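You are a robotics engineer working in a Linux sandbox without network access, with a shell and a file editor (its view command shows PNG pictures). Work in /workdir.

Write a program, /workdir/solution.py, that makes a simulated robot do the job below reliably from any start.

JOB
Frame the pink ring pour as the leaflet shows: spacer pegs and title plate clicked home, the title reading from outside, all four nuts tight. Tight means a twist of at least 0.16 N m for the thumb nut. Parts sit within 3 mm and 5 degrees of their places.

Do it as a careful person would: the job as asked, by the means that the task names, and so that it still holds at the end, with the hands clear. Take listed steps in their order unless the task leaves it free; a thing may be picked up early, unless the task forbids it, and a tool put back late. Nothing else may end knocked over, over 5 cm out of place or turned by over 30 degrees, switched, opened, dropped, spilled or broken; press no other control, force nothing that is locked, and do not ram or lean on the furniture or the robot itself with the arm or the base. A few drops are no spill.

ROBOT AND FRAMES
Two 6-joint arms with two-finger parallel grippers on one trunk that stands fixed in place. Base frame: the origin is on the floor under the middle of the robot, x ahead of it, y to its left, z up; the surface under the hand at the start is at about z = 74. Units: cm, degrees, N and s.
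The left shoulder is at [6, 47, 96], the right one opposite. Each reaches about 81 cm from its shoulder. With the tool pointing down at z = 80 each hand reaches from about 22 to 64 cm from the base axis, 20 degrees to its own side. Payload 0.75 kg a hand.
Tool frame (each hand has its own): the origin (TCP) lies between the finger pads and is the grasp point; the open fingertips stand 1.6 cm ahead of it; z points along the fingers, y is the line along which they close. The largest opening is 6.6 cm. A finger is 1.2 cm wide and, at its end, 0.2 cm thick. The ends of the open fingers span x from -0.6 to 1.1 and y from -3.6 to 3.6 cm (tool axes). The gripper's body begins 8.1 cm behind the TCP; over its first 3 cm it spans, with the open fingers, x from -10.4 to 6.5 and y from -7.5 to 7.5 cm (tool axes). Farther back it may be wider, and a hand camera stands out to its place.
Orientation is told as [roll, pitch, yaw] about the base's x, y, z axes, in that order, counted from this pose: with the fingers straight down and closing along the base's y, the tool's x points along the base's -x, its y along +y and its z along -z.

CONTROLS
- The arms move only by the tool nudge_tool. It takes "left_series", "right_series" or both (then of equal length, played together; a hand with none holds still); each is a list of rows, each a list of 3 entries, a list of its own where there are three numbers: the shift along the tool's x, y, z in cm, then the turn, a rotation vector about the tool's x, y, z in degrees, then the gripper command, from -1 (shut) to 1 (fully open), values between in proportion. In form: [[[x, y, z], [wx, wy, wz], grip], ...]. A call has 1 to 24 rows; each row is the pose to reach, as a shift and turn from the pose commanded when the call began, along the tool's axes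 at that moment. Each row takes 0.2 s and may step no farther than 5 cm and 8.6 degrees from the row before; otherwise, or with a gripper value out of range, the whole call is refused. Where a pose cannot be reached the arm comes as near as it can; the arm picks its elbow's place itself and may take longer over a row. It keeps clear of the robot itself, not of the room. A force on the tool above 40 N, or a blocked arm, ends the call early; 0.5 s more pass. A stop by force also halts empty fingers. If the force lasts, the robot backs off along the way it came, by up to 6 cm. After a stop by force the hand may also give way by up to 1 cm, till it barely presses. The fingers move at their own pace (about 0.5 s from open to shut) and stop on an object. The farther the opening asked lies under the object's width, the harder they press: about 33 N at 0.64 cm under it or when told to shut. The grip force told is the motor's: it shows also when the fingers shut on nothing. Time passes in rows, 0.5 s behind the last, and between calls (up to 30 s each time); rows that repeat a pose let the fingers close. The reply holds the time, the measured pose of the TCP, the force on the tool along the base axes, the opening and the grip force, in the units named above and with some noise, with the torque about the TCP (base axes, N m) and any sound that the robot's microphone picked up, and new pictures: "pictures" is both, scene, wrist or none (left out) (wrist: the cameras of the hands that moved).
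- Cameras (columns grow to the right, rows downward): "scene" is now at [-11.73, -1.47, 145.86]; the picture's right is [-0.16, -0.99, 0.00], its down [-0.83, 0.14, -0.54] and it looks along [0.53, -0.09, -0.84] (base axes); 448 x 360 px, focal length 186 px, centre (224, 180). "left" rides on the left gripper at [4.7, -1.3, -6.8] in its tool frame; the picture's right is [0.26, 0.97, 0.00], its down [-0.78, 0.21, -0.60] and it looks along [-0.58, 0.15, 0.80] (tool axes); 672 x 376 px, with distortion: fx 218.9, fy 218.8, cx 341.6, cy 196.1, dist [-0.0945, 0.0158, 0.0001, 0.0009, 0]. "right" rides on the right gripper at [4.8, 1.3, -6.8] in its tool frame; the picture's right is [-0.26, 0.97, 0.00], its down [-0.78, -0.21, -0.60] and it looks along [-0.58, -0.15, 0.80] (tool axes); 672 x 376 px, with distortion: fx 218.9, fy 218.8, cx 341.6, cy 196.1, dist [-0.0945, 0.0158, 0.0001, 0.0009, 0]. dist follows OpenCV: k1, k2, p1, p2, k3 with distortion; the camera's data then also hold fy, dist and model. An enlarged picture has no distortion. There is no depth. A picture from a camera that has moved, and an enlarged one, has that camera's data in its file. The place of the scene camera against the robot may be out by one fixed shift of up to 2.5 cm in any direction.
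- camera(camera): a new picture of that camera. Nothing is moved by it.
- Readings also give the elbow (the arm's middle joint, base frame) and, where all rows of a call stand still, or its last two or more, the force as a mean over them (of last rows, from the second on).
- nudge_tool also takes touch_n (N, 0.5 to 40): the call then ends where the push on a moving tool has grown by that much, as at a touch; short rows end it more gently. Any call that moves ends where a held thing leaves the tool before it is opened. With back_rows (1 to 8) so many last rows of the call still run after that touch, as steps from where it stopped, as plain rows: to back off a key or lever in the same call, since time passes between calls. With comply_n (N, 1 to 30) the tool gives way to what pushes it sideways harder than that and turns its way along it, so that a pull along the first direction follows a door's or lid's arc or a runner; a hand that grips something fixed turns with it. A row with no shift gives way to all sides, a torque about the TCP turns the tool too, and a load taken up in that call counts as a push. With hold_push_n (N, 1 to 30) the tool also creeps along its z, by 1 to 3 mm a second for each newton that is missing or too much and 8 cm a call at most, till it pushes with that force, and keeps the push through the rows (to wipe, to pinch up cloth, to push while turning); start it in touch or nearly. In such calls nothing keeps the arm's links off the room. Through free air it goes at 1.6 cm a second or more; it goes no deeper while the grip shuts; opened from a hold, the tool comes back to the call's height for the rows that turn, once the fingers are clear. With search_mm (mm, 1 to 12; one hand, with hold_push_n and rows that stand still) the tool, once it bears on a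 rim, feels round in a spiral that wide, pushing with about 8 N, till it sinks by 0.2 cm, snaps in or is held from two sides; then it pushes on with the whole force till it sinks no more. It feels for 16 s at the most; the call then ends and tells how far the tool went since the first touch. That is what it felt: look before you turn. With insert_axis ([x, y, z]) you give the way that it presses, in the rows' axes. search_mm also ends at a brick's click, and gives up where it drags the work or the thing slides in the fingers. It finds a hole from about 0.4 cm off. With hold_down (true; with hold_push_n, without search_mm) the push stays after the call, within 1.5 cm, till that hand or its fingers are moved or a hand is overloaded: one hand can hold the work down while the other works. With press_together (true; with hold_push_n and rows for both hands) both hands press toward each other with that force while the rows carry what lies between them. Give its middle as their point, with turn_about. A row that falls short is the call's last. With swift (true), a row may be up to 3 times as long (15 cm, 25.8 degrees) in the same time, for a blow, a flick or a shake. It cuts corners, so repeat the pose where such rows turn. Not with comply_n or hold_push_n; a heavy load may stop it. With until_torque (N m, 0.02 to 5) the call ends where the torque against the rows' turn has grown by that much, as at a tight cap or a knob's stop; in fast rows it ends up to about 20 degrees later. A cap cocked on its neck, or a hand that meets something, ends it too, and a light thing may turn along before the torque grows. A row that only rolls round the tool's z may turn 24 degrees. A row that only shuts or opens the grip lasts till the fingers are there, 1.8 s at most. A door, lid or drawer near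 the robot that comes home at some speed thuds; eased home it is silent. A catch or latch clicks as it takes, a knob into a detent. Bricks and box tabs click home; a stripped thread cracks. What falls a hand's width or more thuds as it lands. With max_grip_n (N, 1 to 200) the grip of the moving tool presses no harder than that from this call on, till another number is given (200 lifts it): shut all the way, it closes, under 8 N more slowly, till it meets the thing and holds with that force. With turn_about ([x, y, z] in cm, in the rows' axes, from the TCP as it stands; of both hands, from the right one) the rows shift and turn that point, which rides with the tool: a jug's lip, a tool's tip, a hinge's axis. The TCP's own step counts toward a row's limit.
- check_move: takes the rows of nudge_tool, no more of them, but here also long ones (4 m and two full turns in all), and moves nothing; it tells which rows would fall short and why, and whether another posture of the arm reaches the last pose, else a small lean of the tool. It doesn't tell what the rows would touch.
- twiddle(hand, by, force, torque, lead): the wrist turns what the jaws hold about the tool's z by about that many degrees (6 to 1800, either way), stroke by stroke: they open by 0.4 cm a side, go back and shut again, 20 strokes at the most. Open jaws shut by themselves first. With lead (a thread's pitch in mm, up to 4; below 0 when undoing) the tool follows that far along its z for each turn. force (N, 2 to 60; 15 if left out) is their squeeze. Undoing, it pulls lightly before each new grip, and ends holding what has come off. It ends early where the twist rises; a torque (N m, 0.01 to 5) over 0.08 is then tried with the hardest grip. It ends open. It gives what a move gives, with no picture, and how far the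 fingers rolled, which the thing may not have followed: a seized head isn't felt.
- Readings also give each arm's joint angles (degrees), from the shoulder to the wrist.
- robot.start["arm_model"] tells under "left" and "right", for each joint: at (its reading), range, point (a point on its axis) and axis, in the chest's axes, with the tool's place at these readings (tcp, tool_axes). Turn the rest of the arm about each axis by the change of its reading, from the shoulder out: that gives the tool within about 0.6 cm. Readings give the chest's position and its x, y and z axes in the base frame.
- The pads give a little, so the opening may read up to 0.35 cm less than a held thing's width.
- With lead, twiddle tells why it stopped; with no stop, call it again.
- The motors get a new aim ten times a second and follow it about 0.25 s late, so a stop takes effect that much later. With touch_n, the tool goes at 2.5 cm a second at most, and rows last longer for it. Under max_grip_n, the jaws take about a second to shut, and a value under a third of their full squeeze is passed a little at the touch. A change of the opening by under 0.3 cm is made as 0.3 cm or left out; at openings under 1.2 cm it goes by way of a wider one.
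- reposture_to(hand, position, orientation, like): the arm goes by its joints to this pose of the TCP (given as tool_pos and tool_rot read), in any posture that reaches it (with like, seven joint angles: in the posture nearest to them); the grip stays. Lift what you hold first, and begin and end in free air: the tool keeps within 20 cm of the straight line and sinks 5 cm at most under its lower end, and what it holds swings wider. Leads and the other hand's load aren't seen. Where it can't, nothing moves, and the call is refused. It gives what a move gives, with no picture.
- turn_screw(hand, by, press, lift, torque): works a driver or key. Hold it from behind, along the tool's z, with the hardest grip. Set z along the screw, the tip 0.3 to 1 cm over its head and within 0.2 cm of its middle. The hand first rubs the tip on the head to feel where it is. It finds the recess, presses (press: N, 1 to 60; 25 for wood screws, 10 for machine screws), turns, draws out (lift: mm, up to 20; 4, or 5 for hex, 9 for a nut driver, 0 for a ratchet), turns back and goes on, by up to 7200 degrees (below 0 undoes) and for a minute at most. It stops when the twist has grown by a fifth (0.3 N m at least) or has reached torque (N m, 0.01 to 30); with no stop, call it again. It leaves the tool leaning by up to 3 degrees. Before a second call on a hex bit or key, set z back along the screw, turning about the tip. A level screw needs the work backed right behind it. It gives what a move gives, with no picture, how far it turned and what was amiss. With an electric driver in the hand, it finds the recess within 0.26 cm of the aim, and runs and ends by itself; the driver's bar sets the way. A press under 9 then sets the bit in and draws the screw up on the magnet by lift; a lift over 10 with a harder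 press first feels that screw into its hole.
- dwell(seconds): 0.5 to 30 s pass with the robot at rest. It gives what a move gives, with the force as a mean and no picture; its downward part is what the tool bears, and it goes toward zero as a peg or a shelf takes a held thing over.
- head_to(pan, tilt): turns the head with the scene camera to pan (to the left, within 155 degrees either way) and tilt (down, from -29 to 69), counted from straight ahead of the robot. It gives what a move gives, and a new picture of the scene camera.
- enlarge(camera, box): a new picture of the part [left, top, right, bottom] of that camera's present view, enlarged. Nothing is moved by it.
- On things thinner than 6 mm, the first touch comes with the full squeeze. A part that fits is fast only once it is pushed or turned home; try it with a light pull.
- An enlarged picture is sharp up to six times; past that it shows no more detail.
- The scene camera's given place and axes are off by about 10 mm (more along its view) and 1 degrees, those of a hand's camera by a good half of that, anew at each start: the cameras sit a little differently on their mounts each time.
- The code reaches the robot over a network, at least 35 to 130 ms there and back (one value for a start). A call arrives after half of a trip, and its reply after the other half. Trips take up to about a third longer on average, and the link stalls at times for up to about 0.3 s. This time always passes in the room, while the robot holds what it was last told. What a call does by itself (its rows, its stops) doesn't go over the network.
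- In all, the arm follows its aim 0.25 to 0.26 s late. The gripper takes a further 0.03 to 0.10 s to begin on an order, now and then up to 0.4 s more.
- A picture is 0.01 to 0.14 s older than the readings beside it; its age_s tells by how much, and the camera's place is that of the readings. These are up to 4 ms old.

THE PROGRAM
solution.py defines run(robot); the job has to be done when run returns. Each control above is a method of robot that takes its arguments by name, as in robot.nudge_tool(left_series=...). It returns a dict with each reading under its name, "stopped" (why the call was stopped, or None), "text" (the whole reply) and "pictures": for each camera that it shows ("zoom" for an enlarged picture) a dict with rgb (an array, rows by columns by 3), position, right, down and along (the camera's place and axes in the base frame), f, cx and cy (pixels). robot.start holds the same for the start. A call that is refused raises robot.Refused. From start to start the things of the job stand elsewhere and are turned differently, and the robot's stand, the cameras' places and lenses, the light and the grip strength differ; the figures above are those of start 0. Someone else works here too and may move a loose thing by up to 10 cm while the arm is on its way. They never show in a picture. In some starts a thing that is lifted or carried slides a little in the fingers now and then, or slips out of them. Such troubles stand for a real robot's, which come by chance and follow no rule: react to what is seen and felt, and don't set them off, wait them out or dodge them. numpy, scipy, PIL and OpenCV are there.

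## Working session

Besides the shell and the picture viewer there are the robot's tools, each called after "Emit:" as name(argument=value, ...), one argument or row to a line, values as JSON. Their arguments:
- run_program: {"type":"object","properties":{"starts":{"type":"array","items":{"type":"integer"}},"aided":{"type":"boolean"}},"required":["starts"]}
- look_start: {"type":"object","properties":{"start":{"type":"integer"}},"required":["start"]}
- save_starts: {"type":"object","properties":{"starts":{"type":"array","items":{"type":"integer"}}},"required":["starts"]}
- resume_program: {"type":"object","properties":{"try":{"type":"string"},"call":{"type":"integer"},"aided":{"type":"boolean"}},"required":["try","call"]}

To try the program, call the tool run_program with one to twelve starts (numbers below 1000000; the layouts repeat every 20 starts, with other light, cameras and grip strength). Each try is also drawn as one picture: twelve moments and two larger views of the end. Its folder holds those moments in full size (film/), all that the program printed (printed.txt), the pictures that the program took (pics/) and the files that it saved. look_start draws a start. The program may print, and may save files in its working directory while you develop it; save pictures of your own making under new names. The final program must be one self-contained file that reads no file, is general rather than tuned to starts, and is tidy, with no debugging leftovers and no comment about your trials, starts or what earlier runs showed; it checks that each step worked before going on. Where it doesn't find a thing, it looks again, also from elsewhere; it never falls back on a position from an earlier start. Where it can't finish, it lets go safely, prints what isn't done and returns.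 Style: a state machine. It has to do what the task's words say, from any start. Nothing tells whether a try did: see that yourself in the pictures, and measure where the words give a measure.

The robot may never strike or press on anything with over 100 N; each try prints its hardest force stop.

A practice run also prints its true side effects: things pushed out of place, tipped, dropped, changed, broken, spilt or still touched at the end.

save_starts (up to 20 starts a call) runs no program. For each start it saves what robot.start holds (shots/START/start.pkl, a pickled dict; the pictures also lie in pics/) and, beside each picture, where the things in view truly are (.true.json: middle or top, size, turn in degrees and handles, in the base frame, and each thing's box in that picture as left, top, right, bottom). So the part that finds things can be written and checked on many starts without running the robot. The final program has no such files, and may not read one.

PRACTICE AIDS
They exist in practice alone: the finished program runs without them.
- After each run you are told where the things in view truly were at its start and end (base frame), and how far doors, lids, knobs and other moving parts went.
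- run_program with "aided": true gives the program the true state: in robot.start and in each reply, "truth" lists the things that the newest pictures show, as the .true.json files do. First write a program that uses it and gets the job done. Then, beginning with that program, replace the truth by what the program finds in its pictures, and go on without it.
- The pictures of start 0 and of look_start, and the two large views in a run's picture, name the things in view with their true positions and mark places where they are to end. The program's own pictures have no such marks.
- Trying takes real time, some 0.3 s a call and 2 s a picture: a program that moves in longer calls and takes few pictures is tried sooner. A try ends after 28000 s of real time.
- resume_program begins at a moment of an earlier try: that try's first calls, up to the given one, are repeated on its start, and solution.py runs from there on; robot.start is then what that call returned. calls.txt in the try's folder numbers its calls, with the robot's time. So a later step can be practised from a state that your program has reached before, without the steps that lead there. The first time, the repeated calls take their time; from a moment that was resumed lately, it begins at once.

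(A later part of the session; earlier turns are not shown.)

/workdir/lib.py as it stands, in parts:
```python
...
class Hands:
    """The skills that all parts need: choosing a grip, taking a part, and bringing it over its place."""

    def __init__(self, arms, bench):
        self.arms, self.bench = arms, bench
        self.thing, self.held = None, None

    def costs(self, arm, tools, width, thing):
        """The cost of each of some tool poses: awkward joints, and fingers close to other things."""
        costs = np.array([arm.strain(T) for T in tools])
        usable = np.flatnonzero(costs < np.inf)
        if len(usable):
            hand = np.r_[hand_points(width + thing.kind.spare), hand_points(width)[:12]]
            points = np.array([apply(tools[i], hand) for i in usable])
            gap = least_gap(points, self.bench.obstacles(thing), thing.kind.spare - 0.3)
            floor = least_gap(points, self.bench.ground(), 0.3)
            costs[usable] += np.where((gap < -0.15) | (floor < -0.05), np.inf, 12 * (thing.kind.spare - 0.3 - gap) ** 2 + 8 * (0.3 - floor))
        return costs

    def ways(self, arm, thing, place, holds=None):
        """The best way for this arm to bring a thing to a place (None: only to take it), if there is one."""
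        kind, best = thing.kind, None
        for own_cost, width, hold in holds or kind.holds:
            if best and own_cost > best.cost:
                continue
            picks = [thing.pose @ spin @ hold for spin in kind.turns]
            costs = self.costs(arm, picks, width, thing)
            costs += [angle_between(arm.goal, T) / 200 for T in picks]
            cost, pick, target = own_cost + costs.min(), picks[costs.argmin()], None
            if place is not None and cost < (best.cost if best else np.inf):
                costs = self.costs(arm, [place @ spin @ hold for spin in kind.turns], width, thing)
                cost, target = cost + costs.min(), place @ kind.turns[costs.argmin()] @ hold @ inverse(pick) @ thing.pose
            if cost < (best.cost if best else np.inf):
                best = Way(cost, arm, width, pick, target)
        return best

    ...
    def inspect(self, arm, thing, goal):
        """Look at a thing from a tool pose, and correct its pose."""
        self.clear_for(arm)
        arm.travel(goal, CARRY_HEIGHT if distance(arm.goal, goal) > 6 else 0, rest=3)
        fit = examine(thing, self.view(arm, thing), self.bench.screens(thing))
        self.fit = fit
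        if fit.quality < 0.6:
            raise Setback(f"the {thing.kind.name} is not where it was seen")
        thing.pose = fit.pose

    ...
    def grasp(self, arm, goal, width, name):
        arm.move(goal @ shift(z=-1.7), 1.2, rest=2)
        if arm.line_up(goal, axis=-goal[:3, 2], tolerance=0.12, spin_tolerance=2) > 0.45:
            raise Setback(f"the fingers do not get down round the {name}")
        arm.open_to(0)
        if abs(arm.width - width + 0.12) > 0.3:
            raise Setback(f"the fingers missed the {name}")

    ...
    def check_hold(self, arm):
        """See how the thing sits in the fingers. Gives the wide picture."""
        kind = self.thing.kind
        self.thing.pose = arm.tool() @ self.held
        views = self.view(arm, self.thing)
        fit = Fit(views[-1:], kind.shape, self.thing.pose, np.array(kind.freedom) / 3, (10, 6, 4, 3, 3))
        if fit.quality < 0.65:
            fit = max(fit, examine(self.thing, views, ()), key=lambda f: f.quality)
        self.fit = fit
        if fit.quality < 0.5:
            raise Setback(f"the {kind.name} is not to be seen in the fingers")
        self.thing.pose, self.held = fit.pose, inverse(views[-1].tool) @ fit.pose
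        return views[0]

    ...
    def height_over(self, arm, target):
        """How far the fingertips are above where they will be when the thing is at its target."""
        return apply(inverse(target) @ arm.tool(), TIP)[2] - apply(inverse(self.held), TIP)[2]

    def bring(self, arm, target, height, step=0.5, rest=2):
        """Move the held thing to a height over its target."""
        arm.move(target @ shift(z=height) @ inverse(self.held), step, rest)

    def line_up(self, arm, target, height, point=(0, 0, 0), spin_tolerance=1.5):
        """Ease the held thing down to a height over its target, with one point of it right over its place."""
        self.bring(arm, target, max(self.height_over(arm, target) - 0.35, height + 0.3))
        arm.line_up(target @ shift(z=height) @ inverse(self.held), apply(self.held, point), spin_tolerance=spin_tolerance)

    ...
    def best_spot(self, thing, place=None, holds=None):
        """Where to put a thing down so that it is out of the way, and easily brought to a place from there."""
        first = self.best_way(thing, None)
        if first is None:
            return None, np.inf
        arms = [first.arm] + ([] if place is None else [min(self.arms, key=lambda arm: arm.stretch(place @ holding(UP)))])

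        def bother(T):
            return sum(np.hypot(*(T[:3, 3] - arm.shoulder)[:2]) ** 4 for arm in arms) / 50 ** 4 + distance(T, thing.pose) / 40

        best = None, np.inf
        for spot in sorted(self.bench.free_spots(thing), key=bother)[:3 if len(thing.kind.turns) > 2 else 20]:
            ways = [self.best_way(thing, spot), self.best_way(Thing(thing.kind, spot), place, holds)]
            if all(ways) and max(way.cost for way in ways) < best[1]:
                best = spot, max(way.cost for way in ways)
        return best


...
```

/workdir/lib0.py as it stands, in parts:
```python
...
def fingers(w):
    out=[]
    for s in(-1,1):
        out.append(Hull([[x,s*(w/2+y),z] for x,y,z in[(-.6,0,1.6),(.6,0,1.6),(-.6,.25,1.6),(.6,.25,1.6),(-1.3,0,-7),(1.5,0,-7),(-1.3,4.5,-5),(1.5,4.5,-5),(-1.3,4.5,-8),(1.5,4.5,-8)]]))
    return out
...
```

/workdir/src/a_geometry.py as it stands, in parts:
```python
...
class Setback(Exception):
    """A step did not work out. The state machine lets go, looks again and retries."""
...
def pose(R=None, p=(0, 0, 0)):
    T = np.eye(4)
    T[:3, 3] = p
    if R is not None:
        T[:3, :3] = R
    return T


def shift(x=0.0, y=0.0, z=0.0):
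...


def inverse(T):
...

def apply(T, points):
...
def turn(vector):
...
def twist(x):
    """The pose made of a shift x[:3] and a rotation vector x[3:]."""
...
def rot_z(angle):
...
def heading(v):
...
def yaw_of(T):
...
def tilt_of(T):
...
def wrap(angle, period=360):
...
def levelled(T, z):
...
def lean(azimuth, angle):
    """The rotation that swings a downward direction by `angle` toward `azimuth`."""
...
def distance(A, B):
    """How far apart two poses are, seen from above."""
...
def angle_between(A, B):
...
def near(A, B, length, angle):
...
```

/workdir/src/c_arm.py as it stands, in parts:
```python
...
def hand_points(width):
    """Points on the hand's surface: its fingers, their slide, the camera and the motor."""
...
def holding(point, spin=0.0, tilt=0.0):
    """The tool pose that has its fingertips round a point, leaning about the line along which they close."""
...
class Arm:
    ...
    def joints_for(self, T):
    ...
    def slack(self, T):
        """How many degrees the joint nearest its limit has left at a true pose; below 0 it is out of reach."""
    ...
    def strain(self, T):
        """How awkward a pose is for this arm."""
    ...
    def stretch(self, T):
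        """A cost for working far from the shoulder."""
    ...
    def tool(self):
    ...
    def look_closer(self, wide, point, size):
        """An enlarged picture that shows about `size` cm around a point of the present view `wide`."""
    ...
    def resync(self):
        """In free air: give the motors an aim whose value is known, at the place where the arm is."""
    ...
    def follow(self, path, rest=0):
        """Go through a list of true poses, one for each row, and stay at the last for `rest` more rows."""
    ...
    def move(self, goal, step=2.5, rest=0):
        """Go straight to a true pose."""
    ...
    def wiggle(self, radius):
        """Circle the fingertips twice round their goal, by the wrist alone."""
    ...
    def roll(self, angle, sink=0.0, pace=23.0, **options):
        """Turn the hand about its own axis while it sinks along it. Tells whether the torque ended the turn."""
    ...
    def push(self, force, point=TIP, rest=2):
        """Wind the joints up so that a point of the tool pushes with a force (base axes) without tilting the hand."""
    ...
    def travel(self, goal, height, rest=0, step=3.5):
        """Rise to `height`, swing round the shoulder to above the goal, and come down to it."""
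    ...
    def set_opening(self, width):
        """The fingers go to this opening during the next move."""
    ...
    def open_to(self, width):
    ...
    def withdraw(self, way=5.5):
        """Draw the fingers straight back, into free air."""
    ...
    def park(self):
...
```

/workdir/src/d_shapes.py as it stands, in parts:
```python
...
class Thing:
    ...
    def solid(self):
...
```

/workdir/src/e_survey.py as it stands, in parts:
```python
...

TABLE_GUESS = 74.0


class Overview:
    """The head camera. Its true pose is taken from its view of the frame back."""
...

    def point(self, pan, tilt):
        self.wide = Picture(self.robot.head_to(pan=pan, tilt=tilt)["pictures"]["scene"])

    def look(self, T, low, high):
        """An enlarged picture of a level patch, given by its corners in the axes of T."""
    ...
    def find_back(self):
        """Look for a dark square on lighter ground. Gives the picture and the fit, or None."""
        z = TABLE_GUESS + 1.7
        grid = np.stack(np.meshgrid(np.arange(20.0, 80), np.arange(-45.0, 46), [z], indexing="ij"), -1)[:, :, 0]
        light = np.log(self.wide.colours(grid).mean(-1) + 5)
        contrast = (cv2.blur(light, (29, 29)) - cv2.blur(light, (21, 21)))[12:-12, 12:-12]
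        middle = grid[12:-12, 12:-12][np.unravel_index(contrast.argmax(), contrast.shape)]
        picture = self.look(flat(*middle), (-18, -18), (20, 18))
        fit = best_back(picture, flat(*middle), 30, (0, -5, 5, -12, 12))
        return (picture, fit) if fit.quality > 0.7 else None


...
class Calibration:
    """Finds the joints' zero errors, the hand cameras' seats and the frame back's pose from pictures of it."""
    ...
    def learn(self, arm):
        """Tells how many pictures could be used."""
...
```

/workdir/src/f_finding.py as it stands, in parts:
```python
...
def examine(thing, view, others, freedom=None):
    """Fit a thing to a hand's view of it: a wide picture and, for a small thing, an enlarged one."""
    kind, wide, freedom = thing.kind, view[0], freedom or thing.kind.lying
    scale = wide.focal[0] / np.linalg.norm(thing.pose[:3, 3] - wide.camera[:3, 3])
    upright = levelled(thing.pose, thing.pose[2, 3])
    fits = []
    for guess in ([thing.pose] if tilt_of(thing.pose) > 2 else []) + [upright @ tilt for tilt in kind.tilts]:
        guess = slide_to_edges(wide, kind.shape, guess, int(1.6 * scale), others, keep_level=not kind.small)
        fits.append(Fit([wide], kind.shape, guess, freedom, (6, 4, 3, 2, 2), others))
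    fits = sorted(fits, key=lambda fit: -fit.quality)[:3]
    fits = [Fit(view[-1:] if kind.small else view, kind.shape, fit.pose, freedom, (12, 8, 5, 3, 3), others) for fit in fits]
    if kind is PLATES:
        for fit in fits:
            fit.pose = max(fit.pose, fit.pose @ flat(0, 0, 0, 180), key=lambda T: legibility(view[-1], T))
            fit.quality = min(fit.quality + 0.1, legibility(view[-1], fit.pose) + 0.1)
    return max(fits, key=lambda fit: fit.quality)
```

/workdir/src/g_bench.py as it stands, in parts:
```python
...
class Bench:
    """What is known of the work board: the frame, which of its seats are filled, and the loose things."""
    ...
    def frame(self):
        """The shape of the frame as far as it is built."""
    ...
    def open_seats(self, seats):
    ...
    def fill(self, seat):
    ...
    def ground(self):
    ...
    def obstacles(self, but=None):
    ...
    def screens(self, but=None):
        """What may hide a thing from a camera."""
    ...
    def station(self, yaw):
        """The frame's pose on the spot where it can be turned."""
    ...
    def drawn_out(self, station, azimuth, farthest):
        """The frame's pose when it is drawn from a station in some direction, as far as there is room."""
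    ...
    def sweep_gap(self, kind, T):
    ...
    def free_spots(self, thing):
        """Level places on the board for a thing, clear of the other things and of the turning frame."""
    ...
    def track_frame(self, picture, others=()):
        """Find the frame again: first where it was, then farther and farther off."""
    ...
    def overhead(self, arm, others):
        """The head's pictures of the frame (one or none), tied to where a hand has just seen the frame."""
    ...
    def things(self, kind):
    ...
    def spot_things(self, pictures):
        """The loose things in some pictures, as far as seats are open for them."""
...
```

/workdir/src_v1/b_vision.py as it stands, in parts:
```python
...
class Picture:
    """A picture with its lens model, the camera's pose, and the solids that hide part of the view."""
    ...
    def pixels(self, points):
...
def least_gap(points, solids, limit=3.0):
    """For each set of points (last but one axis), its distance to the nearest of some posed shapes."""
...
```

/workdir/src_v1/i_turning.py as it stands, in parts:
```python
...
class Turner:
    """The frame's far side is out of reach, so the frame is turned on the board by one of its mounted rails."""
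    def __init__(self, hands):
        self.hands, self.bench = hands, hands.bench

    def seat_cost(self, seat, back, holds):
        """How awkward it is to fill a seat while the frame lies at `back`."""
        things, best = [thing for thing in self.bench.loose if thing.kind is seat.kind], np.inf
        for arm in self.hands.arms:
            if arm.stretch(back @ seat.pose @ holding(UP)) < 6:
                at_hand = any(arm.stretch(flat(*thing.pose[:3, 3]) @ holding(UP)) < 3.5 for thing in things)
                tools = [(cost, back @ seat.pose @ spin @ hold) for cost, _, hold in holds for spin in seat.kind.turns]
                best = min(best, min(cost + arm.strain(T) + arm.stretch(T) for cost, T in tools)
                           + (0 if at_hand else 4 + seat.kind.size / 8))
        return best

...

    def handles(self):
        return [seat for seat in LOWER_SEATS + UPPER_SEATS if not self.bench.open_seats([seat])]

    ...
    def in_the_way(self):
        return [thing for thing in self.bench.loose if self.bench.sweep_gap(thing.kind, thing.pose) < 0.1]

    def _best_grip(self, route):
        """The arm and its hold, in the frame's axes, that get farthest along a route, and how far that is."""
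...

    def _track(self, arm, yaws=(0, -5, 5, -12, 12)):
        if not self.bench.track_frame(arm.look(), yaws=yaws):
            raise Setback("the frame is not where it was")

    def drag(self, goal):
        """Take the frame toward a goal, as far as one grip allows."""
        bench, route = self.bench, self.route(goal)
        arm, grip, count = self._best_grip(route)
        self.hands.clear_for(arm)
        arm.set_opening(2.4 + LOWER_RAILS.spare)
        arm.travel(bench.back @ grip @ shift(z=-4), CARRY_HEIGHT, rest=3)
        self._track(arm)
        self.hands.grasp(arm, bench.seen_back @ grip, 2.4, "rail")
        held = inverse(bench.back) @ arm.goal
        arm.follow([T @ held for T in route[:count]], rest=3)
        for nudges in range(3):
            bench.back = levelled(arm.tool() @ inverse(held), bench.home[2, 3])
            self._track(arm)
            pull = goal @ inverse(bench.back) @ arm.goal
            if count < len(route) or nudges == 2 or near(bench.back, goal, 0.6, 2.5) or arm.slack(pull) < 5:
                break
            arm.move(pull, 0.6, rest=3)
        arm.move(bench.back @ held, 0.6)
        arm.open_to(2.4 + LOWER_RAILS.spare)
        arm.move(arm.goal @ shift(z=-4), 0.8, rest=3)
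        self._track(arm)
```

```bash
cd /workdir; rm src/j_job.py; cat > src/h_hands.py <<'E'
# ---------------------------------------------------------------------------- taking and setting down

CARRY_HEIGHT = 85.5


class Way:
    """How an arm takes a thing and where it brings it: a tool pose, and the pose of the thing at the end."""

    def __init__(self, cost, arm, thing, width, pick, target):
        self.cost, self.arm, self.thing, self.width, self.pick, self.target = cost, arm, thing, width, pick, target


def cheapest(ways):
    return min(filter(None, ways), key=lambda way: way.cost, default=None)


class Hands:
    """The skills that all parts need: choosing a grip, taking a part, and bringing it over its place.

    One hand works at a time. `arm` is that one, `thing` what it holds, and `held` that thing's pose in the tool.
    `failures` are tool poses at which something went wrong, so that the next try is made in another way.
    """

    def __init__(self, arms, bench):
        self.arms, self.bench, self.arm = arms, bench, arms[0]
        self.thing, self.held, self.failures = None, None, []

    # choosing

    def doubt(self, T):
        """A cost for the failures at or near a tool pose."""
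        tip = T @ shift(*TIP)
        return sum(1 + 3 * (angle_between(T, F) < 35) for F in self.failures if distance(tip, F @ shift(*TIP)) < 2.5)

    def costs(self, arm, tools, width, thing):
        """The cost of each of some tool poses: awkward joints, and fingers close to other things."""
        costs, spare = np.array([arm.strain(T) for T in tools]), thing.kind.spare
        usable = np.flatnonzero(costs < np.inf)
        if len(usable):
            hand = np.r_[hand_points(width + spare), hand_points(width)[:12]]
            points = np.array([apply(tools[i], hand) for i in usable])
            gap = least_gap(points, self.bench.obstacles(thing), spare - 0.3)
            floor = least_gap(points, self.bench.ground(), 0.3)
            crowding = 12 * (spare - 0.3 - gap) ** 2 + 8 * (0.3 - floor)
            costs[usable] += np.where((gap < -0.15) | (floor < -0.05), np.inf, crowding)
            costs[usable] += [self.doubt(tools[i]) for i in usable]
        return costs

    def way(self, arm, thing, place, holds):
        """The best way for this arm to bring a thing to a place (None: only to take it), if there is one."""
        kind, best = thing.kind, None
        for own_cost, width, hold in sorted(holds, key=lambda hold: hold[0]):
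            limit = best.cost if best else np.inf
            if own_cost > limit:
                break
            picks = [thing.pose @ spin @ hold for spin in kind.turns]
            costs = self.costs(arm, picks, width, thing) + [angle_between(arm.goal, T) / 200 for T in picks]
            cost, pick, target = own_cost + costs.min(), picks[costs.argmin()], None
            if place is not None and cost < limit:
                costs = self.costs(arm, [shift(z=0.2) @ place @ spin @ hold for spin in kind.turns], width, thing)
                cost, target = cost + costs.min(), place @ kind.turns[costs.argmin()] @ hold @ inverse(pick) @ thing.pose
            if cost < limit:
                best = Way(cost, arm, thing, width, pick, target)
        return best

    def best_way(self, thing, place, holds):
        return cheapest(self.way(arm, thing, place, holds) for arm in self.arms)

    def best_spot(self, thing, place=None):
        """Where to put a thing down so that it is out of the way, and easily brought to a place from there."""
        kind, best = thing.kind, (np.inf, None)
        first = self.best_way(thing, None, kind.holds)
        if first is None:
            return best
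        arms = [first.arm] + ([] if place is None else [min(self.arms, key=lambda arm: arm.stretch(place @ holding(UP)))])

        def bother(T):
            return sum(np.hypot(*(T[:3, 3] - arm.shoulder)[:2]) ** 4 for arm in arms) / 50 ** 4 + distance(T, thing.pose) / 40

        for tried, spot in enumerate(sorted(self.bench.free_spots(thing), key=bother)[:40]):
            if tried >= 24 // len(kind.turns) + 2 and best[0] < 8:
                break
            there = self.best_way(thing, spot, kind.holds)
            onward = there and self.best_way(Thing(kind, spot), place, kind.mounting)
            if onward and max(there.cost, onward.cost) < best[0]:
                best = max(there.cost, onward.cost), spot
        return best

    # looking

    def use(self, arm):
        """Get the other arm out of the way."""
        self.arm = arm
        for other in self.arms:
            if other is not arm:
                other.park()

    def go(self, goal, height=CARRY_HEIGHT):
        self.arm.travel(goal, height if distance(self.arm.goal, goal) > 4 else 0, rest=3)

    def look_from(self, point, away, arms=None):
        """Bring a hand's camera to see a point, with the tool `away` from it."""
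        options = []
        for arm in arms or self.arms:
            outward = heading(point - arm.shoulder)
            for tilt in (0, 12, 24, 36):
                for spin in range(-90, 91, 30):
                    R = lean(outward, tilt) @ rot_z(outward + spin) @ TOOL_DOWN
                    T = pose(R, point - away * R[:, 2])
                    options.append((arm.strain(T) + tilt / 12 + self.doubt(T) + 2 * (arm is not self.arm), arm, T))
        cost, arm, T = min(options, key=lambda option: option[0])
        if cost == np.inf:
            raise Setback("no hand can look there")
        self.use(arm)
        self.go(T)
        return arm.look()

    def view(self, wide, thing):
        if not thing.kind.small:
            return [wide]
        return [wide, self.arm.look_closer(wide, thing.pose[:3, 3], thing.kind.size + 1.5)]

    # taking

    def fetch(self, thing, place, holds):
        """Take a thing so that it can be brought to a place. Gives its pose there, or None if no hand can do that."""
        way = self.best_way(thing, place, holds)
        for looks in range(3):
            if way is None:
                break
            self.use(way.arm)
            self.arm.set_opening(min(way.width + thing.kind.spare + 1, WIDEST))
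            self.go(way.pick @ shift(z=-6))
            fit = examine(thing, self.view(self.arm.look(), thing), self.bench.screens(thing))
            if fit.quality < 0.6:
                self.failures.append(way.pick)
                raise Setback(f"the {thing.kind.name} is not where it was seen")
            thing.pose = fit.pose
            before, way = way, self.best_way(thing, place, holds)
            if way and way.arm is before.arm and (looks == 2 or angle_between(before.pick, way.pick) < 20):
                self.arm.set_opening(way.width + thing.kind.spare)
                if angle_between(before.pick, way.pick) > 8:
                    self.go(way.pick @ shift(z=-4))
                self.grasp(way.pick, way.width, thing.kind.name)
                self.lift(thing, inverse(self.arm.tool()) @ thing.pose, shift(z=2) @ way.pick)
                return way.target
        return None

    def grasp(self, goal, width, name):
        arm = self.arm
        self.failures.append(goal)
        arm.move(goal @ shift(z=-1.7), 1.2, rest=2)
        if arm.line_up(goal, axis=-goal[:3, 2], tolerance=0.12, spin_tolerance=2) > 0.45:
            raise Setback(f"the fingers do not get down round the {name}")
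        arm.open_to(0)
        if abs(arm.width - width + 0.12) > 0.3:
            raise Setback(f"the fingers missed the {name}")
        self.failures.pop()

    def lift(self, thing, held, goal):
        self.thing, self.held = thing, held
        self.bench.loose.remove(thing)
        self.arm.move(goal, 0.9)

    def check_hold(self, view):
        """See how the thing sits in the fingers."""
        thing, kind = self.thing, self.thing.kind
        fit = Fit(view[-1:] if kind.small else view, kind.shape, thing.pose, kind.held, (12, 8, 5, 3, 3))
        if fit.quality < 0.65:
            fit = max(fit, examine(thing, view, (), 3 * np.array(kind.held)), key=lambda fit: fit.quality)
        if fit.quality < 0.5:
            raise Setback(f"the {kind.name} is not to be seen in the fingers")
        thing.pose, self.held = fit.pose, inverse(view[0].tool) @ fit.pose

    # bringing

    def carry(self, target, height):
        """Carry the thing to a height over its target. Gives the hand's view of it."""
        clear = CARRY_HEIGHT + (2.5 if self.thing.kind is PAINTINGS else 0)
        self.go(shift(z=height) @ target @ inverse(self.held), clear)
        self.thing.pose = self.arm.tool() @ self.held
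        return self.view(self.arm.look(), self.thing)

    def hover(self, place, height):
        """Carry the thing to above a place on the frame, and measure both afresh. Gives the true target and the view."""
        bench = self.bench
        for _ in range(2):
            expected = bench.back
            view = self.carry(expected @ place, height)
            bench.track_frame(view[0], [self.thing.solid()])
            if near(expected, bench.back, 1.5, 5):
                break
        self.check_hold(view if self.thing.kind.small else view + bench.overhead(self.arm, [self.thing.solid()]))
        return bench.seen_back @ place, view

    def height_over(self, target):
        """How far the fingertips are above where they will be when the thing is at its target."""
        return apply(self.arm.tool(), TIP)[2] - apply(target @ inverse(self.held), TIP)[2]

    def bring(self, target, height, step=0.5):
        """Move the held thing to a height over its target."""
        self.arm.move(shift(z=height) @ target @ inverse(self.held), step, rest=2)

    def line_up(self, target, height, point=(0, 0, 0), spin_tolerance=1.5):
        """Ease the held thing down to a height over its target, with one point of it right over its place."""
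        self.bring(target, max(self.height_over(target) - 0.35, height + 0.3))
        self.arm.line_up(shift(z=height) @ target @ inverse(self.held), apply(self.held, point),
                         spin_tolerance=spin_tolerance)

    def let_go(self):
        arm, spare = self.arm, self.thing.kind.spare
        self.thing = None
        if arm.brace.any():
            arm.push(np.zeros(3), rest=0)
        arm.open_to(arm.width + spare + 0.1)
        arm.withdraw()

    def set_down(self, target):
        thing = self.thing
        self.check_hold(self.carry(target, 1.4))
        self.line_up(target, 0.25, spin_tolerance=5)
        self.bring(target, -0.3, 0.25)
        self.let_go()
        thing.pose = target
        self.bench.loose.append(thing)

    def put_down(self):
        """Set the held thing on the nearest free spot that its present hold allows."""
        thing, arm = self.thing, self.arm
        for spot in sorted(self.bench.free_spots(thing), key=lambda T: distance(T, arm.goal) + 9 * arm.stretch(T @ holding(UP))):
            targets = [spot @ spin for spin in thing.kind.turns]
            costs = self.costs(arm, [shift(z=0.2) @ T @ inverse(self.held) for T in targets], arm.width, thing)
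            if costs.min() < 5:
                return self.set_down(targets[costs.argmin()])
        raise Setback(f"there is no room for the {thing.kind.name}")


E
python3 - <<'E'
s=open('src/i_turning.py').read()
a=s.index('    def seat_cost('); b=s.index('    def handles(')
s=s[:a]+'''    def seat_cost(self, seat, back, fetching):
        """How awkward it is to fill a seat while the frame lies at `back`. `fetching` has each arm's cost for that."""
        best = np.inf
        for arm, fetch in zip(self.hands.arms, fetching):
            if arm.stretch(back @ seat.pose @ holding(UP)) < 6:
                tools = [(cost, back @ seat.pose @ spin @ hold) for cost, _, hold in seat.kind.mounting
                         for spin in seat.kind.turns]
                best = min(best, fetch + min(cost + arm.strain(T) + arm.stretch(T) for cost, T in tools))
        return best

    def fetching(self, kind):
        """What it costs each arm to get a part of some kind, at worst by way of the other arm."""
        ways = [cheapest(self.hands.way(arm, thing, None, kind.mounting) for thing in self.bench.things(kind))
                for arm in self.hands.arms]
        return [min(way.cost / 2 if way else np.inf, 4 + kind.size / 8) for way in ways]

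    def plan(self, seats):
        """The frame pose from which to fill the next of some seats, and that seat. A second one in reach counts too."""
        bench, options = self.bench, []
        fetching = {kind: self.fetching(kind) for kind in {seat.kind for seat in seats}}
        stations = [bench.station(yaw_of(bench.home) + yaw) for yaw in range(0, 360, 15)]
        stations += [bench.drawn_out(T, *way) for T in stations for way in ((130, 8), (-130, 8), (-100, 14))]
        for back in [bench.back] + (stations + [bench.home] if self.handles() else []):
            costs = np.array([self.seat_cost(seat, back, fetching[seat.kind]) for seat in seats])
            costs += [4 * sum(near(back @ seat.pose, T, 2.5, 15) for T in self.dead_ends) for seat in seats]
            swing = wrap(yaw_of(back) - yaw_of(bench.back))
            effort = 0 if back is bench.back else 2.5 + abs(swing) / 90 + 0.1 * (swing > 0) + distance(back, stations[0]) / 10
            options.append((costs.min() + effort + np.minimum(np.sort(costs)[1:2], 4).sum() / 2, back, seats[costs.argmin()]))
        return min(options, key=lambda option: option[0])[1:]

'''+s[b:]
s=s.replace('''        self.hands, self.bench = hands, hands.bench
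''','''        self.hands, self.bench = hands, hands.bench
        self.dead_ends = []  # places of seats to which no part could be brought
''')
s=s.replace('''        return [thing for thing in self.bench.loose if self.bench.sweep_gap(thing.kind, thing.pose) < 0.1]
''','''        """The things that the turning frame would hit, but for those that were looked for there in vain."""
        return [thing for thing in self.bench.loose if self.bench.sweep_gap(thing.kind, thing.pose) < 0.1
                and sum(distance(thing.pose, T @ shift(*TIP)) < 2.5 for T in self.hands.failures) < 2]
''')
a=s.index('    def _track(')
s=s[:a]+'''    def drag(self, goal):
        """Take the frame toward a goal, as far as one grip allows."""
        hands, bench, route = self.hands, self.bench, self.route(goal)
        arm, grip, count = self._best_grip(route)
        hands.use(arm)
        arm.set_opening(2.4 + LOWER_RAILS.spare)
        hands.go(bench.back @ grip @ shift(z=-4))
        expected = bench.back
        bench.track_frame(arm.look())
        if not near(expected, bench.back, 1.5, 5):
            return
        hands.grasp(bench.seen_back @ grip, 2.4, "rail")
        held = inverse(bench.back) @ arm.goal
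        arm.follow([T @ held for T in route[:count]], rest=3)
        for nudges in range(3):
            bench.back = levelled(arm.tool() @ inverse(held), bench.home[2, 3])
            bench.track_frame(arm.look())
            pull = goal @ inverse(bench.back) @ arm.goal
            if count < len(route) or nudges == 2 or near(bench.back, goal, 0.6, 2.5) or arm.slack(pull) < 5:
                break
            arm.move(pull, 0.6, rest=3)
        arm.move(bench.back @ held, 0.6)
        arm.open_to(2.4 + LOWER_RAILS.spare)
        arm.withdraw(4)
        bench.track_frame(arm.look())


'''
open('src/i_turning.py','w').write(s)
s=open('src/f_finding.py').read()
s=s.replace("kind, wide, freedom = thing.kind, view[0], freedom or thing.kind.lying","kind, wide, freedom = thing.kind, view[0], thing.kind.lying if freedom is None else freedom")
open('src/f_finding.py','w').write(s)
E
cat > src/j_fitting.py <<'E'
# ---------------------------------------------------------------------------- fitting the parts

TIGHT, SNUG, PITCH = 0.26, 0.1, 0.1  # N m, N m, cm for each turn


def edgewise(y, z, pitch, flip, width=WIDEST):
    """The tool pose that points at the picture's left edge and has its lower fingertip at (0, y, z)."""
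    c, s = np.cos(np.radians(pitch)), np.sin(np.radians(pitch))
    along, across = np.array([0, -c, -s]), flip * np.array([0, -s, c])
    R = np.stack([np.cross(across, along), across, along], 1)
    return pose(R, np.array([0, y, z]) - R @ (TIP - [0, flip * width / 2, 0]))


def propped(angle):
    """The picture with its left edge raised, and the rim of its right edge against the pegs' cones."""
    return shift(0, -5.45, 0) @ twist([0, 0, 0, angle, 0, 0]) @ shift(0, 5.55, 0)


class Fitter:
    """Puts each kind of part on its seat and makes it fast. `fast` tells whether the last one clicked or got tight."""

    def __init__(self, hands):
        self.hands, self.bench = hands, hands.bench
        self.fast, self.flip = False, 1

    def insert(self, place):
        """Bring the held part into its place on the frame. Tells whether it went in; if so, it has been let go."""
        self.fast = False
        skills = {PEGS: self._insert_peg, PLATES: self._insert_plate, NUTS: self._start_nut, PAINTINGS: self._insert_painting}
        return skills.get(self.hands.thing.kind, self._insert_rail)(place)

    def measure(self, seat, wide):
        """Where the part on a seat is, in that seat's axes, as seen by a hand. None if it is not there."""
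        hands, bench, kind = self.hands, self.bench, seat.kind
        thing = Thing(kind, bench.back @ seat.pose)
        bench.track_frame(wide, [thing.solid()])
        place = thing.pose = bench.seen_back @ seat.pose
        view = hands.view(wide, thing)
        if kind.small or kind is PAINTINGS:
            fit = examine(thing, view, bench.screens())
        else:
            view += bench.overhead(hands.arm, [thing.solid()])
            fits = [Fit(view, kind.shape, shift(z=z) @ place, (0.1, 0.1, 0.3, 1, 2, 0.5), others=bench.screens())
                    for z in (0, 1.3)]
            fit = max(fits, key=lambda fit: fit.quality)
        if fit.quality < 0.5:
            return None
        return min((inverse(place) @ fit.pose @ spin for spin in kind.turns), key=lambda T: abs(yaw_of(T)))

    # pegs and plate

    def _click(self, point):
        """Push harder and harder, until the part snaps in."""
        arm = self.hands.arm
        arm.heard.clear()
        for force in (5, 10, 14, 18, 22, 26):
            arm.push(-force * UP, point)
            self.fast = "snap" in " ".join(arm.heard)
            if self.fast:
                break

    def _push_in(self, target, pins):
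        """Feel the pins, whose tips are at a point of the held part, into their holes and click them home."""
        hands = self.hands
        hands.line_up(target, 1.05, pins)
        hands.bring(target, 0.4, 0.25)
        hands.arm.wiggle(0.15)
        self._click(apply(hands.held, pins))
        if self.fast or hands.height_over(target) < 0.4:
            hands.let_go()
            return True
        hands.arm.push(np.zeros(3), rest=0)
        return False

    def _insert_peg(self, place):
        return self._push_in(self.hands.hover(place, 1.9)[0], (0, 0, -1.5))

    def _insert_plate(self, place):
        """The rail has play on its studs, so its holes are measured on their own."""
        hands, seat = self.hands, LOWER_SEATS[0].pose
        _, view = hands.hover(place, 2.4)
        rail = Fit(view, LOWER_RAIL[:1] + PLATE_HOLES, self.bench.seen_back @ seat, (0.05, 0.05, 0.01, 0.05, 0.05, 0.2),
                   (8, 5, 3, 3), [hands.thing.solid()])
        return self._push_in(rail.pose @ inverse(seat) @ place, (0, 0, -1.1))

    def _best_tool(self, tools, width, kind):
        """Choose an arm and one of some tool poses, each given with a cost of its own. Gives its index."""
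        hands = self.hands
        costs = np.array([hands.costs(arm, [T for _, T in tools], width, Thing(kind, None)) + [cost for cost, _ in tools]
                          + 2 * (arm is not hands.arm) for arm in hands.arms])
        if costs.min() == np.inf:
            raise Setback(f"no hand reaches the {kind.name} on the frame")
        arm, index = np.unravel_index(costs.argmin(), costs.shape)
        hands.use(hands.arms[arm])
        return index

    def press_plate(self, seen):
        """Press the plate home with the shut fingertips."""
        tools = [(abs(tilt) / 8, seen @ holding((0, 0, abs(tilt) / 100), spin, tilt))
                 for spin in range(0, 360, 30) for tilt in (-24, -12, 0, 12, 24)]
        goal, arm = tools[self._best_tool(tools, 0, PLATES)][1], self.hands.arm
        arm.set_opening(0)
        self.hands.go(shift(z=2) @ goal)
        arm.line_up(shift(z=0.25) @ goal)
        arm.move(shift(z=-0.3) @ goal, 0.25, rest=2)
        self._click(TIP)
        arm.push(np.zeros(3), rest=0)
        arm.set_opening(3)
        arm.withdraw(7)

    # rails

    def _insert_rail(self, place):
        """Thread the rail onto its studs, and slide it down bearing outward, so that the laps pass each other."""
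        hands = self.hands
        lap = hands.thing.kind.shape[1].low[2]
        top = STUD_TOP - lap
        target, _ = hands.hover(place, top + 1.3)
        hands.line_up(target, top + 0.25, (0, 0, lap), 0.25)
        hands.bring(target, top - 0.7, 0.2)
        if hands.height_over(target) > top - 0.3:
            return False
        target = shift(*self.bench.back[:3, :3] @ place[:3, 3] / 100) @ target
        height, wiggles = hands.height_over(target), 0
        while height > 0.15 and wiggles < 4:
            before = height
            hands.bring(target, max(height - 0.6, -0.4), 0.2)
            if hands.height_over(target) > max(before - 0.25, 0.15):
                hands.arm.wiggle(0.25 + 0.08 * wiggles)
            height = hands.height_over(target)
            wiggles += height > before - 0.25
        if height < 0.45:
            hands.let_go()
        return height < 0.45

    # nuts

    def _start_nut(self, place):
        """Set the nut on its stud, and give it a first half turn."""
        hands, arm = self.hands, self.hands.arm
        target, _ = hands.hover(place, 2.3)
        hands.line_up(target, 1.35, (0, 0, -1.2))
        hands.bring(target, 0.45, 0.2)
        if hands.height_over(target) > 0.7:
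            arm.wiggle(0.25)
        if hands.height_over(target) > 0.9:
            return False
        hold, room = inverse(target) @ arm.goal, 155 - arm.side * arm.joints[5]
        arm.follow([target @ flat(0, 0, -PITCH * angle / 360, -angle) @ hold for angle in np.arange(0, min(room, 200), 8)], 1)
        hands.let_go()
        return True

    def tighten(self, seat, height):
        """Run a nut down stroke by stroke, fast while it is high, and turn it slowly once it is snug."""
        place = self.bench.seen_back @ seat.pose
        tools = [(0, place @ flat(0, 0, max(height - 0.1, 0.15), yaw) @ NUT_GRIP) for yaw in range(0, 360, 45)]
        goal, arm = tools[self._best_tool(tools, 2.0, NUTS)][1], self.hands.arm
        goal = goal @ flat(0, 0, 0, -arm.side * arm.joints_for(goal)[5])
        arm.set_opening(2.0 + NUTS.spare)
        self.hands.go(shift(z=2.2) @ goal)
        self.hands.grasp(goal, 2.0, NUTS.name)
        snug, torque = False, TIGHT
        for stroke in range(16):
            sink = np.clip((inverse(place) @ arm.tool() @ inverse(NUT_GRIP))[2, 3] - max(height - 0.2, 0.1), 0, 0.15)
            if snug:
                self.fast = arm.roll(70, 0, 3, until_torque=torque)
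                snug, torque = False, max(torque - 0.03, 0.2)
            else:
                room = 152 - arm.side * arm.joints[5]
                snug = arm.roll(room, sink, 23 if height > 0.35 else 8, until_torque=SNUG)
                height -= PITCH * room / 360
            arm.open_to(2.0 + NUTS.spare)
            if self.fast:
                break
            arm.roll(-max(arm.side * arm.joints[5] - 60, 1) if snug else -152 - arm.side * arm.joints[5])
            arm.open_to(0)
            if abs(arm.width - 1.85) > 0.3:
                raise Setback("the fingers lost the thumb nut")
        arm.open_to(2.0 + NUTS.spare)
        arm.withdraw()

    # the picture

    def take_painting(self, thing):
        """The picture is wider than the hand opens, so the left hand takes it by its edge, from the side."""
        hands, arm = self.hands, self.hands.arms[0]
        arm.set_opening(WIDEST)
        fit = examine(thing, [hands.look_from(apply(thing.pose, (0, 2, 1.8)), 12, [arm])], ())
        if fit.quality < 0.6:
            hands.failures.append(arm.goal)
            raise Setback("the picture is not where it was seen")
        T = thing.pose = levelled(fit.pose, fit.pose[2, 3])
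        flip = self.flip = max((1, -1), key=lambda side: arm.slack(T @ edgewise(5.2, -0.9, 20, side)))
        arm.travel(T @ edgewise(9.8, 1.6, 21, flip), CARRY_HEIGHT + 2.5, rest=2)
        arm.line_up(T @ edgewise(9.2, -0.85, 20, flip), TIP - [0, flip * WIDEST / 2, 0], tolerance=0.2, spin_tolerance=3)
        arm.move(T @ edgewise(5.2, -0.9, 20, flip), 0.8, rest=2)
        for width in (5.2, 3.8, 2.6, 0):
            arm.open_to(width)
        if abs(arm.width - 1.75) > 0.4:
            raise Setback("the fingers missed the picture")
        hands.lift(thing, inverse(edgewise(4.85, 0.9, 0, flip, 0)), shift(z=4.8) @ arm.goal)

    def _insert_painting(self, place):
        target, _ = self.hands.hover(place @ propped(19), 4.4)
        self.hands.line_up(target, 1.3, (0, -5.55, 0), 0.8)
        self.lay_painting(target @ inverse(propped(19)))
        return True

    def lay_painting(self, place):
        """Set the picture's right edge down, lower its left edge, and draw the lower finger out from under it."""
        hands, arm = self.hands, self.hands.arm
        hands.bring(place @ propped(19), 0, 0.3)
        lower, higher = (apply(place @ propped(angle), (0, 5.5, 0.9)) for angle in (12, 19))
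        arm.move(shift(*lower - higher) @ arm.goal, 0.3, rest=2)
        hands.thing = None
        for width in (2.4, 3.2, 4.2, 5.4, WIDEST):
            arm.open_to(width)
        arm.move(place @ edgewise(6.2, -0.3, 23, self.flip), 0.3, rest=2)
        for y, z, pitch, step in ((7.2, -0.4, 26, 0.4), (8.6, -0.3, 33, 0.4), (9.6, 6.2, 33, 1.5)):
            arm.move(place @ edgewise(y, z, pitch, self.flip), step)

    def nudge_painting(self, seen):
        """Push the edge that stands out most to its place, so that the picture drops over the cones."""
        place, pushes = self.bench.seen_back @ PAINTING_SEAT.pose, []
        for side in (flat(0, 0, 0, yaw) for yaw in range(0, 360, 90)):
            for point in ((7.6, -4.5, 0), (7.6, 0, 0), (7.6, 4.5, 0)):
                excess, _, rise = apply(inverse(place @ side) @ seen @ side, point) - point
                pushes += [(abs(tilt) / 12 + abs(point[1]) / 20 - 12 * excess, excess, place @ side,
                            holding((7.75, point[1], max(rise, 0) + 0.9), spin, tilt))
                           for spin in (-90, 90) for tilt in (-24, -12, 0, 12, 24)]
        _, excess, side, touch = pushes[self._best_tool([(cost, side @ touch) for cost, _, side, touch in pushes], 0, PLATES)]
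        arm, start = self.hands.arm, side @ shift(excess + 0.7) @ touch
        arm.set_opening(0)
        self.hands.go(shift(z=3) @ start)
        arm.line_up(start, tolerance=0.15, spin_tolerance=4)
        arm.move(side @ shift(-0.15) @ touch, 0.15, rest=3)
        arm.move(side @ shift(0.6) @ touch, 0.4)
        arm.withdraw()


E
cat > src/k_job.py <<'E'
# ---------------------------------------------------------------------------- the state machine

class Job:
    """Each state is a method that does one step, checks it, and returns the next state."""

    MOST_STEPS, MOST_SETBACKS = 400, 40

    def __init__(self, robot):
        self.robot, self.overview = robot, Overview(robot)
        self.arms = Arm(robot, "left"), Arm(robot, "right")
        self.bench = self.hands = self.turner = self.fitter = None
        self.seat = None  # the seat that is being filled
        self.place = None  # where on the frame the held part is to go
        self.placed = False  # whether a part lies on the seat, not yet found to be fast
        self.seen = None  # how that part was last seen, in the seat's axes
        self.origin = None  # where the picture was taken from
        self.station = None  # where the frame is being brought
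        self.steps = self.setbacks = self.tries = self.searches = 0

    def run(self, state):
        while state and self.steps < self.MOST_STEPS and self.setbacks < self.MOST_SETBACKS:
            state = self.step(state)
        self.finish()

    def step(self, state):
        self.steps += 1
        try:
            return state()
        except (Setback, self.robot.Refused) as setback:
            print(f"{state.__name__}: {setback}")
            self.setbacks += 1
            return self.recover if self.bench else self.prepare

    # getting ready

    def prepare(self):
        """Find the frame back, and learn from it where the hands truly are."""
        for arm in self.arms:
            arm.resync()
            arm.park()
        self.overview.point(*HEAD_AIMS[self.setbacks % len(HEAD_AIMS)])
        first = self.overview.find_back()
        calibration = Calibration(self.arms, first)
        for arm in self.arms:
            used = calibration.learn(arm)
            arm.park()
            if used < 5:
                raise Setback(f"the {arm.name} hand hardly sees the frame back")
        last = self.overview.find_back()
        if np.linalg.norm(np.subtract(*self.overview.wide.pixels([first[:3, 3], last[:3, 3]]))) > 0.6:
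            raise Setback("the frame back has moved")
        self.bench = Bench(self.overview, calibration.back, last)
        self.hands = Hands(self.arms, self.bench)
        self.turner, self.fitter = Turner(self.hands), Fitter(self.hands)
        return self.survey

    def survey(self):
        for arm in self.arms:
            arm.park()
        self.bench.survey()
        return self.choose

    def search(self):
        """A part is missing: look again with the head, and then over the whole board with the hands."""
        bench, self.searches = self.bench, self.searches + 1
        if self.searches > 4:
            return None
        self.survey()
        for y in (36, 24, 12, 0, -12, -24, -36):
            if not self.missing():
                break
            point = apply(bench.board, (-12 + 4 * (self.searches % 3), y, 0))
            for thing in bench.spot_things([self.hands.look_from(point, 14)]):
                if thing.kind in self.missing() or all(distance(thing.pose, known.pose) > 3 for known in bench.loose):
                    bench.loose.append(thing)
        return self.choose

    # deciding

    def due(self):
        """The open seats of the leaflet's present step."""
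        return next(filter(None, map(self.bench.open_seats, STEPS)), [])

    def missing(self):
        return {seat.kind for seat in self.due() if not self.bench.things(seat.kind)}

    def choose(self):
        self.tries = 0
        if self.missing():
            return self.search
        if PAINTING_SEAT in self.due():
            self.seat = PAINTING_SEAT
            return self.take_painting
        if self.due():
            self.station, self.seat = self.turner.plan(self.due())
            return self.take if self.station is self.bench.back else self.make_room
        self.station = self.bench.home
        return None if near(self.bench.back, self.station, 1.5, 6) else self.turn_frame

    # moving the frame and the parts about

    def make_room(self):
        """Put aside what the turning frame would hit."""
        self.survey()
        for thing in self.turner.in_the_way():
            _, spot = self.hands.best_spot(thing)
            if spot is not None:
                return self.shift_to(thing, spot, self.make_room)
        return self.turn_frame

    def turn_frame(self):
        self.tries += 1
        if self.tries > 6:
            self.turner.dead_ends.append(self.station @ self.seat.pose)
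            raise Setback("the frame does not get to where it is wanted")
        self.turner.drag(self.station)
        return self.choose if near(self.bench.back, self.station, 1.2, 6) else self.turn_frame

    def relay(self):
        """No hand can bring a part to the seat from where it lies, so one is first put where a hand can."""
        place = self.bench.back @ self.seat.pose
        options = [(*self.hands.best_spot(thing, place), thing) for thing in self.bench.things(self.seat.kind)]
        _, spot, thing = min(options, key=lambda option: option[0])
        if spot is None:
            self.turner.dead_ends.append(place)
            raise Setback(f"no {thing.kind.name} can be brought to its seat")
        return self.shift_to(thing, spot, self.take)

    def shift_to(self, thing, spot, then):
        target = self.hands.fetch(thing, spot, thing.kind.holds)
        if target is None:
            self.hands.failures.append(thing.pose @ holding((0, 0, 0)))
            raise Setback(f"the {thing.kind.name} cannot be put aside")
        self.hands.set_down(target)
        return then

    # filling a seat

    def take(self):
        hands, kind = self.hands, self.seat.kind
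        place = self.bench.back @ self.seat.pose
        way = cheapest(hands.best_way(thing, place, kind.mounting) for thing in self.bench.things(kind))
        if way is None:
            return self.relay
        target = hands.fetch(way.thing, place, kind.mounting)
        if target is None:
            return self.choose
        self.place, self.tries = inverse(self.bench.back) @ target, 0
        return self.insert

    def take_painting(self):
        thing = self.bench.things(PAINTINGS)[0]
        self.fitter.take_painting(thing)
        self.place, self.origin = self.seat.pose, thing.pose
        return self.insert

    def insert(self):
        self.placed, self.tries = True, self.tries + 1
        if self.fitter.insert(self.place):
            self.tries = 0
            return self.verify
        if self.tries < 3:
            return self.insert
        self.hands.failures.append(self.hands.arm.goal)
        raise Setback(f"the {self.seat.kind.name} does not go in")

    def verify(self):
        """Look at the seat, and tell from what is seen and what was felt whether it is done."""
        hands, bench, seat, kind = self.hands, self.bench, self.seat, self.seat.kind
        middle = (bench.back @ seat.pose)[:3, 3]
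        in_view = self.tries == 0 and kind is not PAINTINGS and distance(hands.arm.goal, pose(None, middle)) < 9
        wide = hands.arm.look() if in_view else hands.look_from(middle, 7 if kind.small else 13)
        self.seen, self.tries = self.fitter.measure(seat, wide), self.tries + 1
        if self.seen is None and self.tries < 3:
            hands.failures.append(hands.arm.goal)
            return self.verify
        if self.seen is None:
            self.placed = False
            raise Setback(f"the {kind.name} is not on its seat")
        off, height, tilt = distance(self.seen, np.eye(4)), self.seen[2, 3], tilt_of(self.seen)
        if kind.small:
            done = self.fitter.fast and off < 0.4 and height < 0.35
        else:
            done = off < 0.3 and height < 0.4 and (kind is not PAINTINGS or angle_between(self.seen, np.eye(4)) < 2.5)
        if done:
            bench.fill(seat)
            self.placed, self.searches = False, 0
            return self.choose
        if self.tries < 8 and (kind is PAINTINGS or kind in (NUTS, PLATES) and off < 0.4 and tilt < 15):
            return self.fasten
        self.placed = False
        bench.loose.append(Thing(kind, bench.seen_back @ seat.pose @ self.seen))
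        return None if kind is PAINTINGS else self.take

    def fasten(self):
        seen = self.bench.seen_back @ self.seat.pose @ self.seen
        if self.seat.kind is NUTS:
            self.fitter.tighten(self.seat, self.seen[2, 3])
        elif self.seat.kind is PLATES:
            self.fitter.press_plate(seen)
        else:
            self.fitter.nudge_painting(seen)
        return self.verify

    # setbacks and the end

    def recover(self):
        """Get the hand clear and empty, and find out how things stand."""
        self.empty_hand()
        return self.verify if self.placed else self.survey

    def empty_hand(self):
        hands, arm = self.hands, self.hands.arm
        if hands.thing is None or arm.width < 0.8:
            hands.thing = None
            if arm.tool()[2, 3] < CARRY_HEIGHT - 2:
                arm.open_to(WIDEST if tilt_of(arm.goal) < 125 else arm.width + 0.8)
                arm.withdraw()
            arm.resync()
            return
        self.placed = False
        arm.move(shift(z=4) @ arm.goal, 0.8, rest=2)
        arm.resync()
        if hands.thing.kind is PAINTINGS:
            hands.carry(self.origin @ propped(19), 1.5)
            self.fitter.lay_painting(shift(z=-0.4) @ self.origin)
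        else:
            hands.put_down()

    def finish(self):
        for _ in range(3):
            try:
                if self.bench:
                    self.empty_hand()
                for arm in self.arms:
                    arm.park()
                break
            except (Setback, self.robot.Refused) as setback:
                print(f"finish: {setback}")
        undone = [seat.kind.name for seat in (self.bench.open_seats(SEATS) if self.bench else SEATS)]
        print("Not done: " + ", ".join(undone) + "." if undone else "The picture is framed.")


def run(robot):
    job = Job(robot)
    job.run(job.prepare)
E
python3 - <<'E'
s=open('src/e_survey.py').read()
s=s.replace('''TABLE_GUESS = 74.0
''','''TABLE_GUESS = 74.0
HEAD_AIMS = ((0, 50), (0, 42), (12, 50), (-12, 50))
''')
s=s.replace('''"""Look for a dark square on lighter ground. Gives the picture and the fit, or None."""
''','''"""Look for a dark square on lighter ground. Gives the frame back's pose as this camera has it."""
        self.wide = Picture(self.robot.camera(camera="scene")["pictures"]["scene"])
''')
s=s.replace('''        return (picture, fit) if fit.quality > 0.7 else None
''','''        if fit.quality < 0.7:
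            raise Setback("the frame back is not to be seen")
        return fit.pose
''')
s=s.replace('''    def point(self, pan, tilt):
        self.wide = Picture(self.robot.head_to(pan=pan, tilt=tilt)["pictures"]["scene"])

''','')
open('src/e_survey.py','w').write(s)
s=open('src/k_job.py').read()
s=s.replace('''        self.overview.point(*HEAD_AIMS[self.setbacks % len(HEAD_AIMS)])
''','''        pan, tilt = HEAD_AIMS[self.setbacks % len(HEAD_AIMS)]
        self.robot.head_to(pan=pan, tilt=tilt)
''')
open('src/k_job.py','w').write(s)
E
```

```text
(no output)
```

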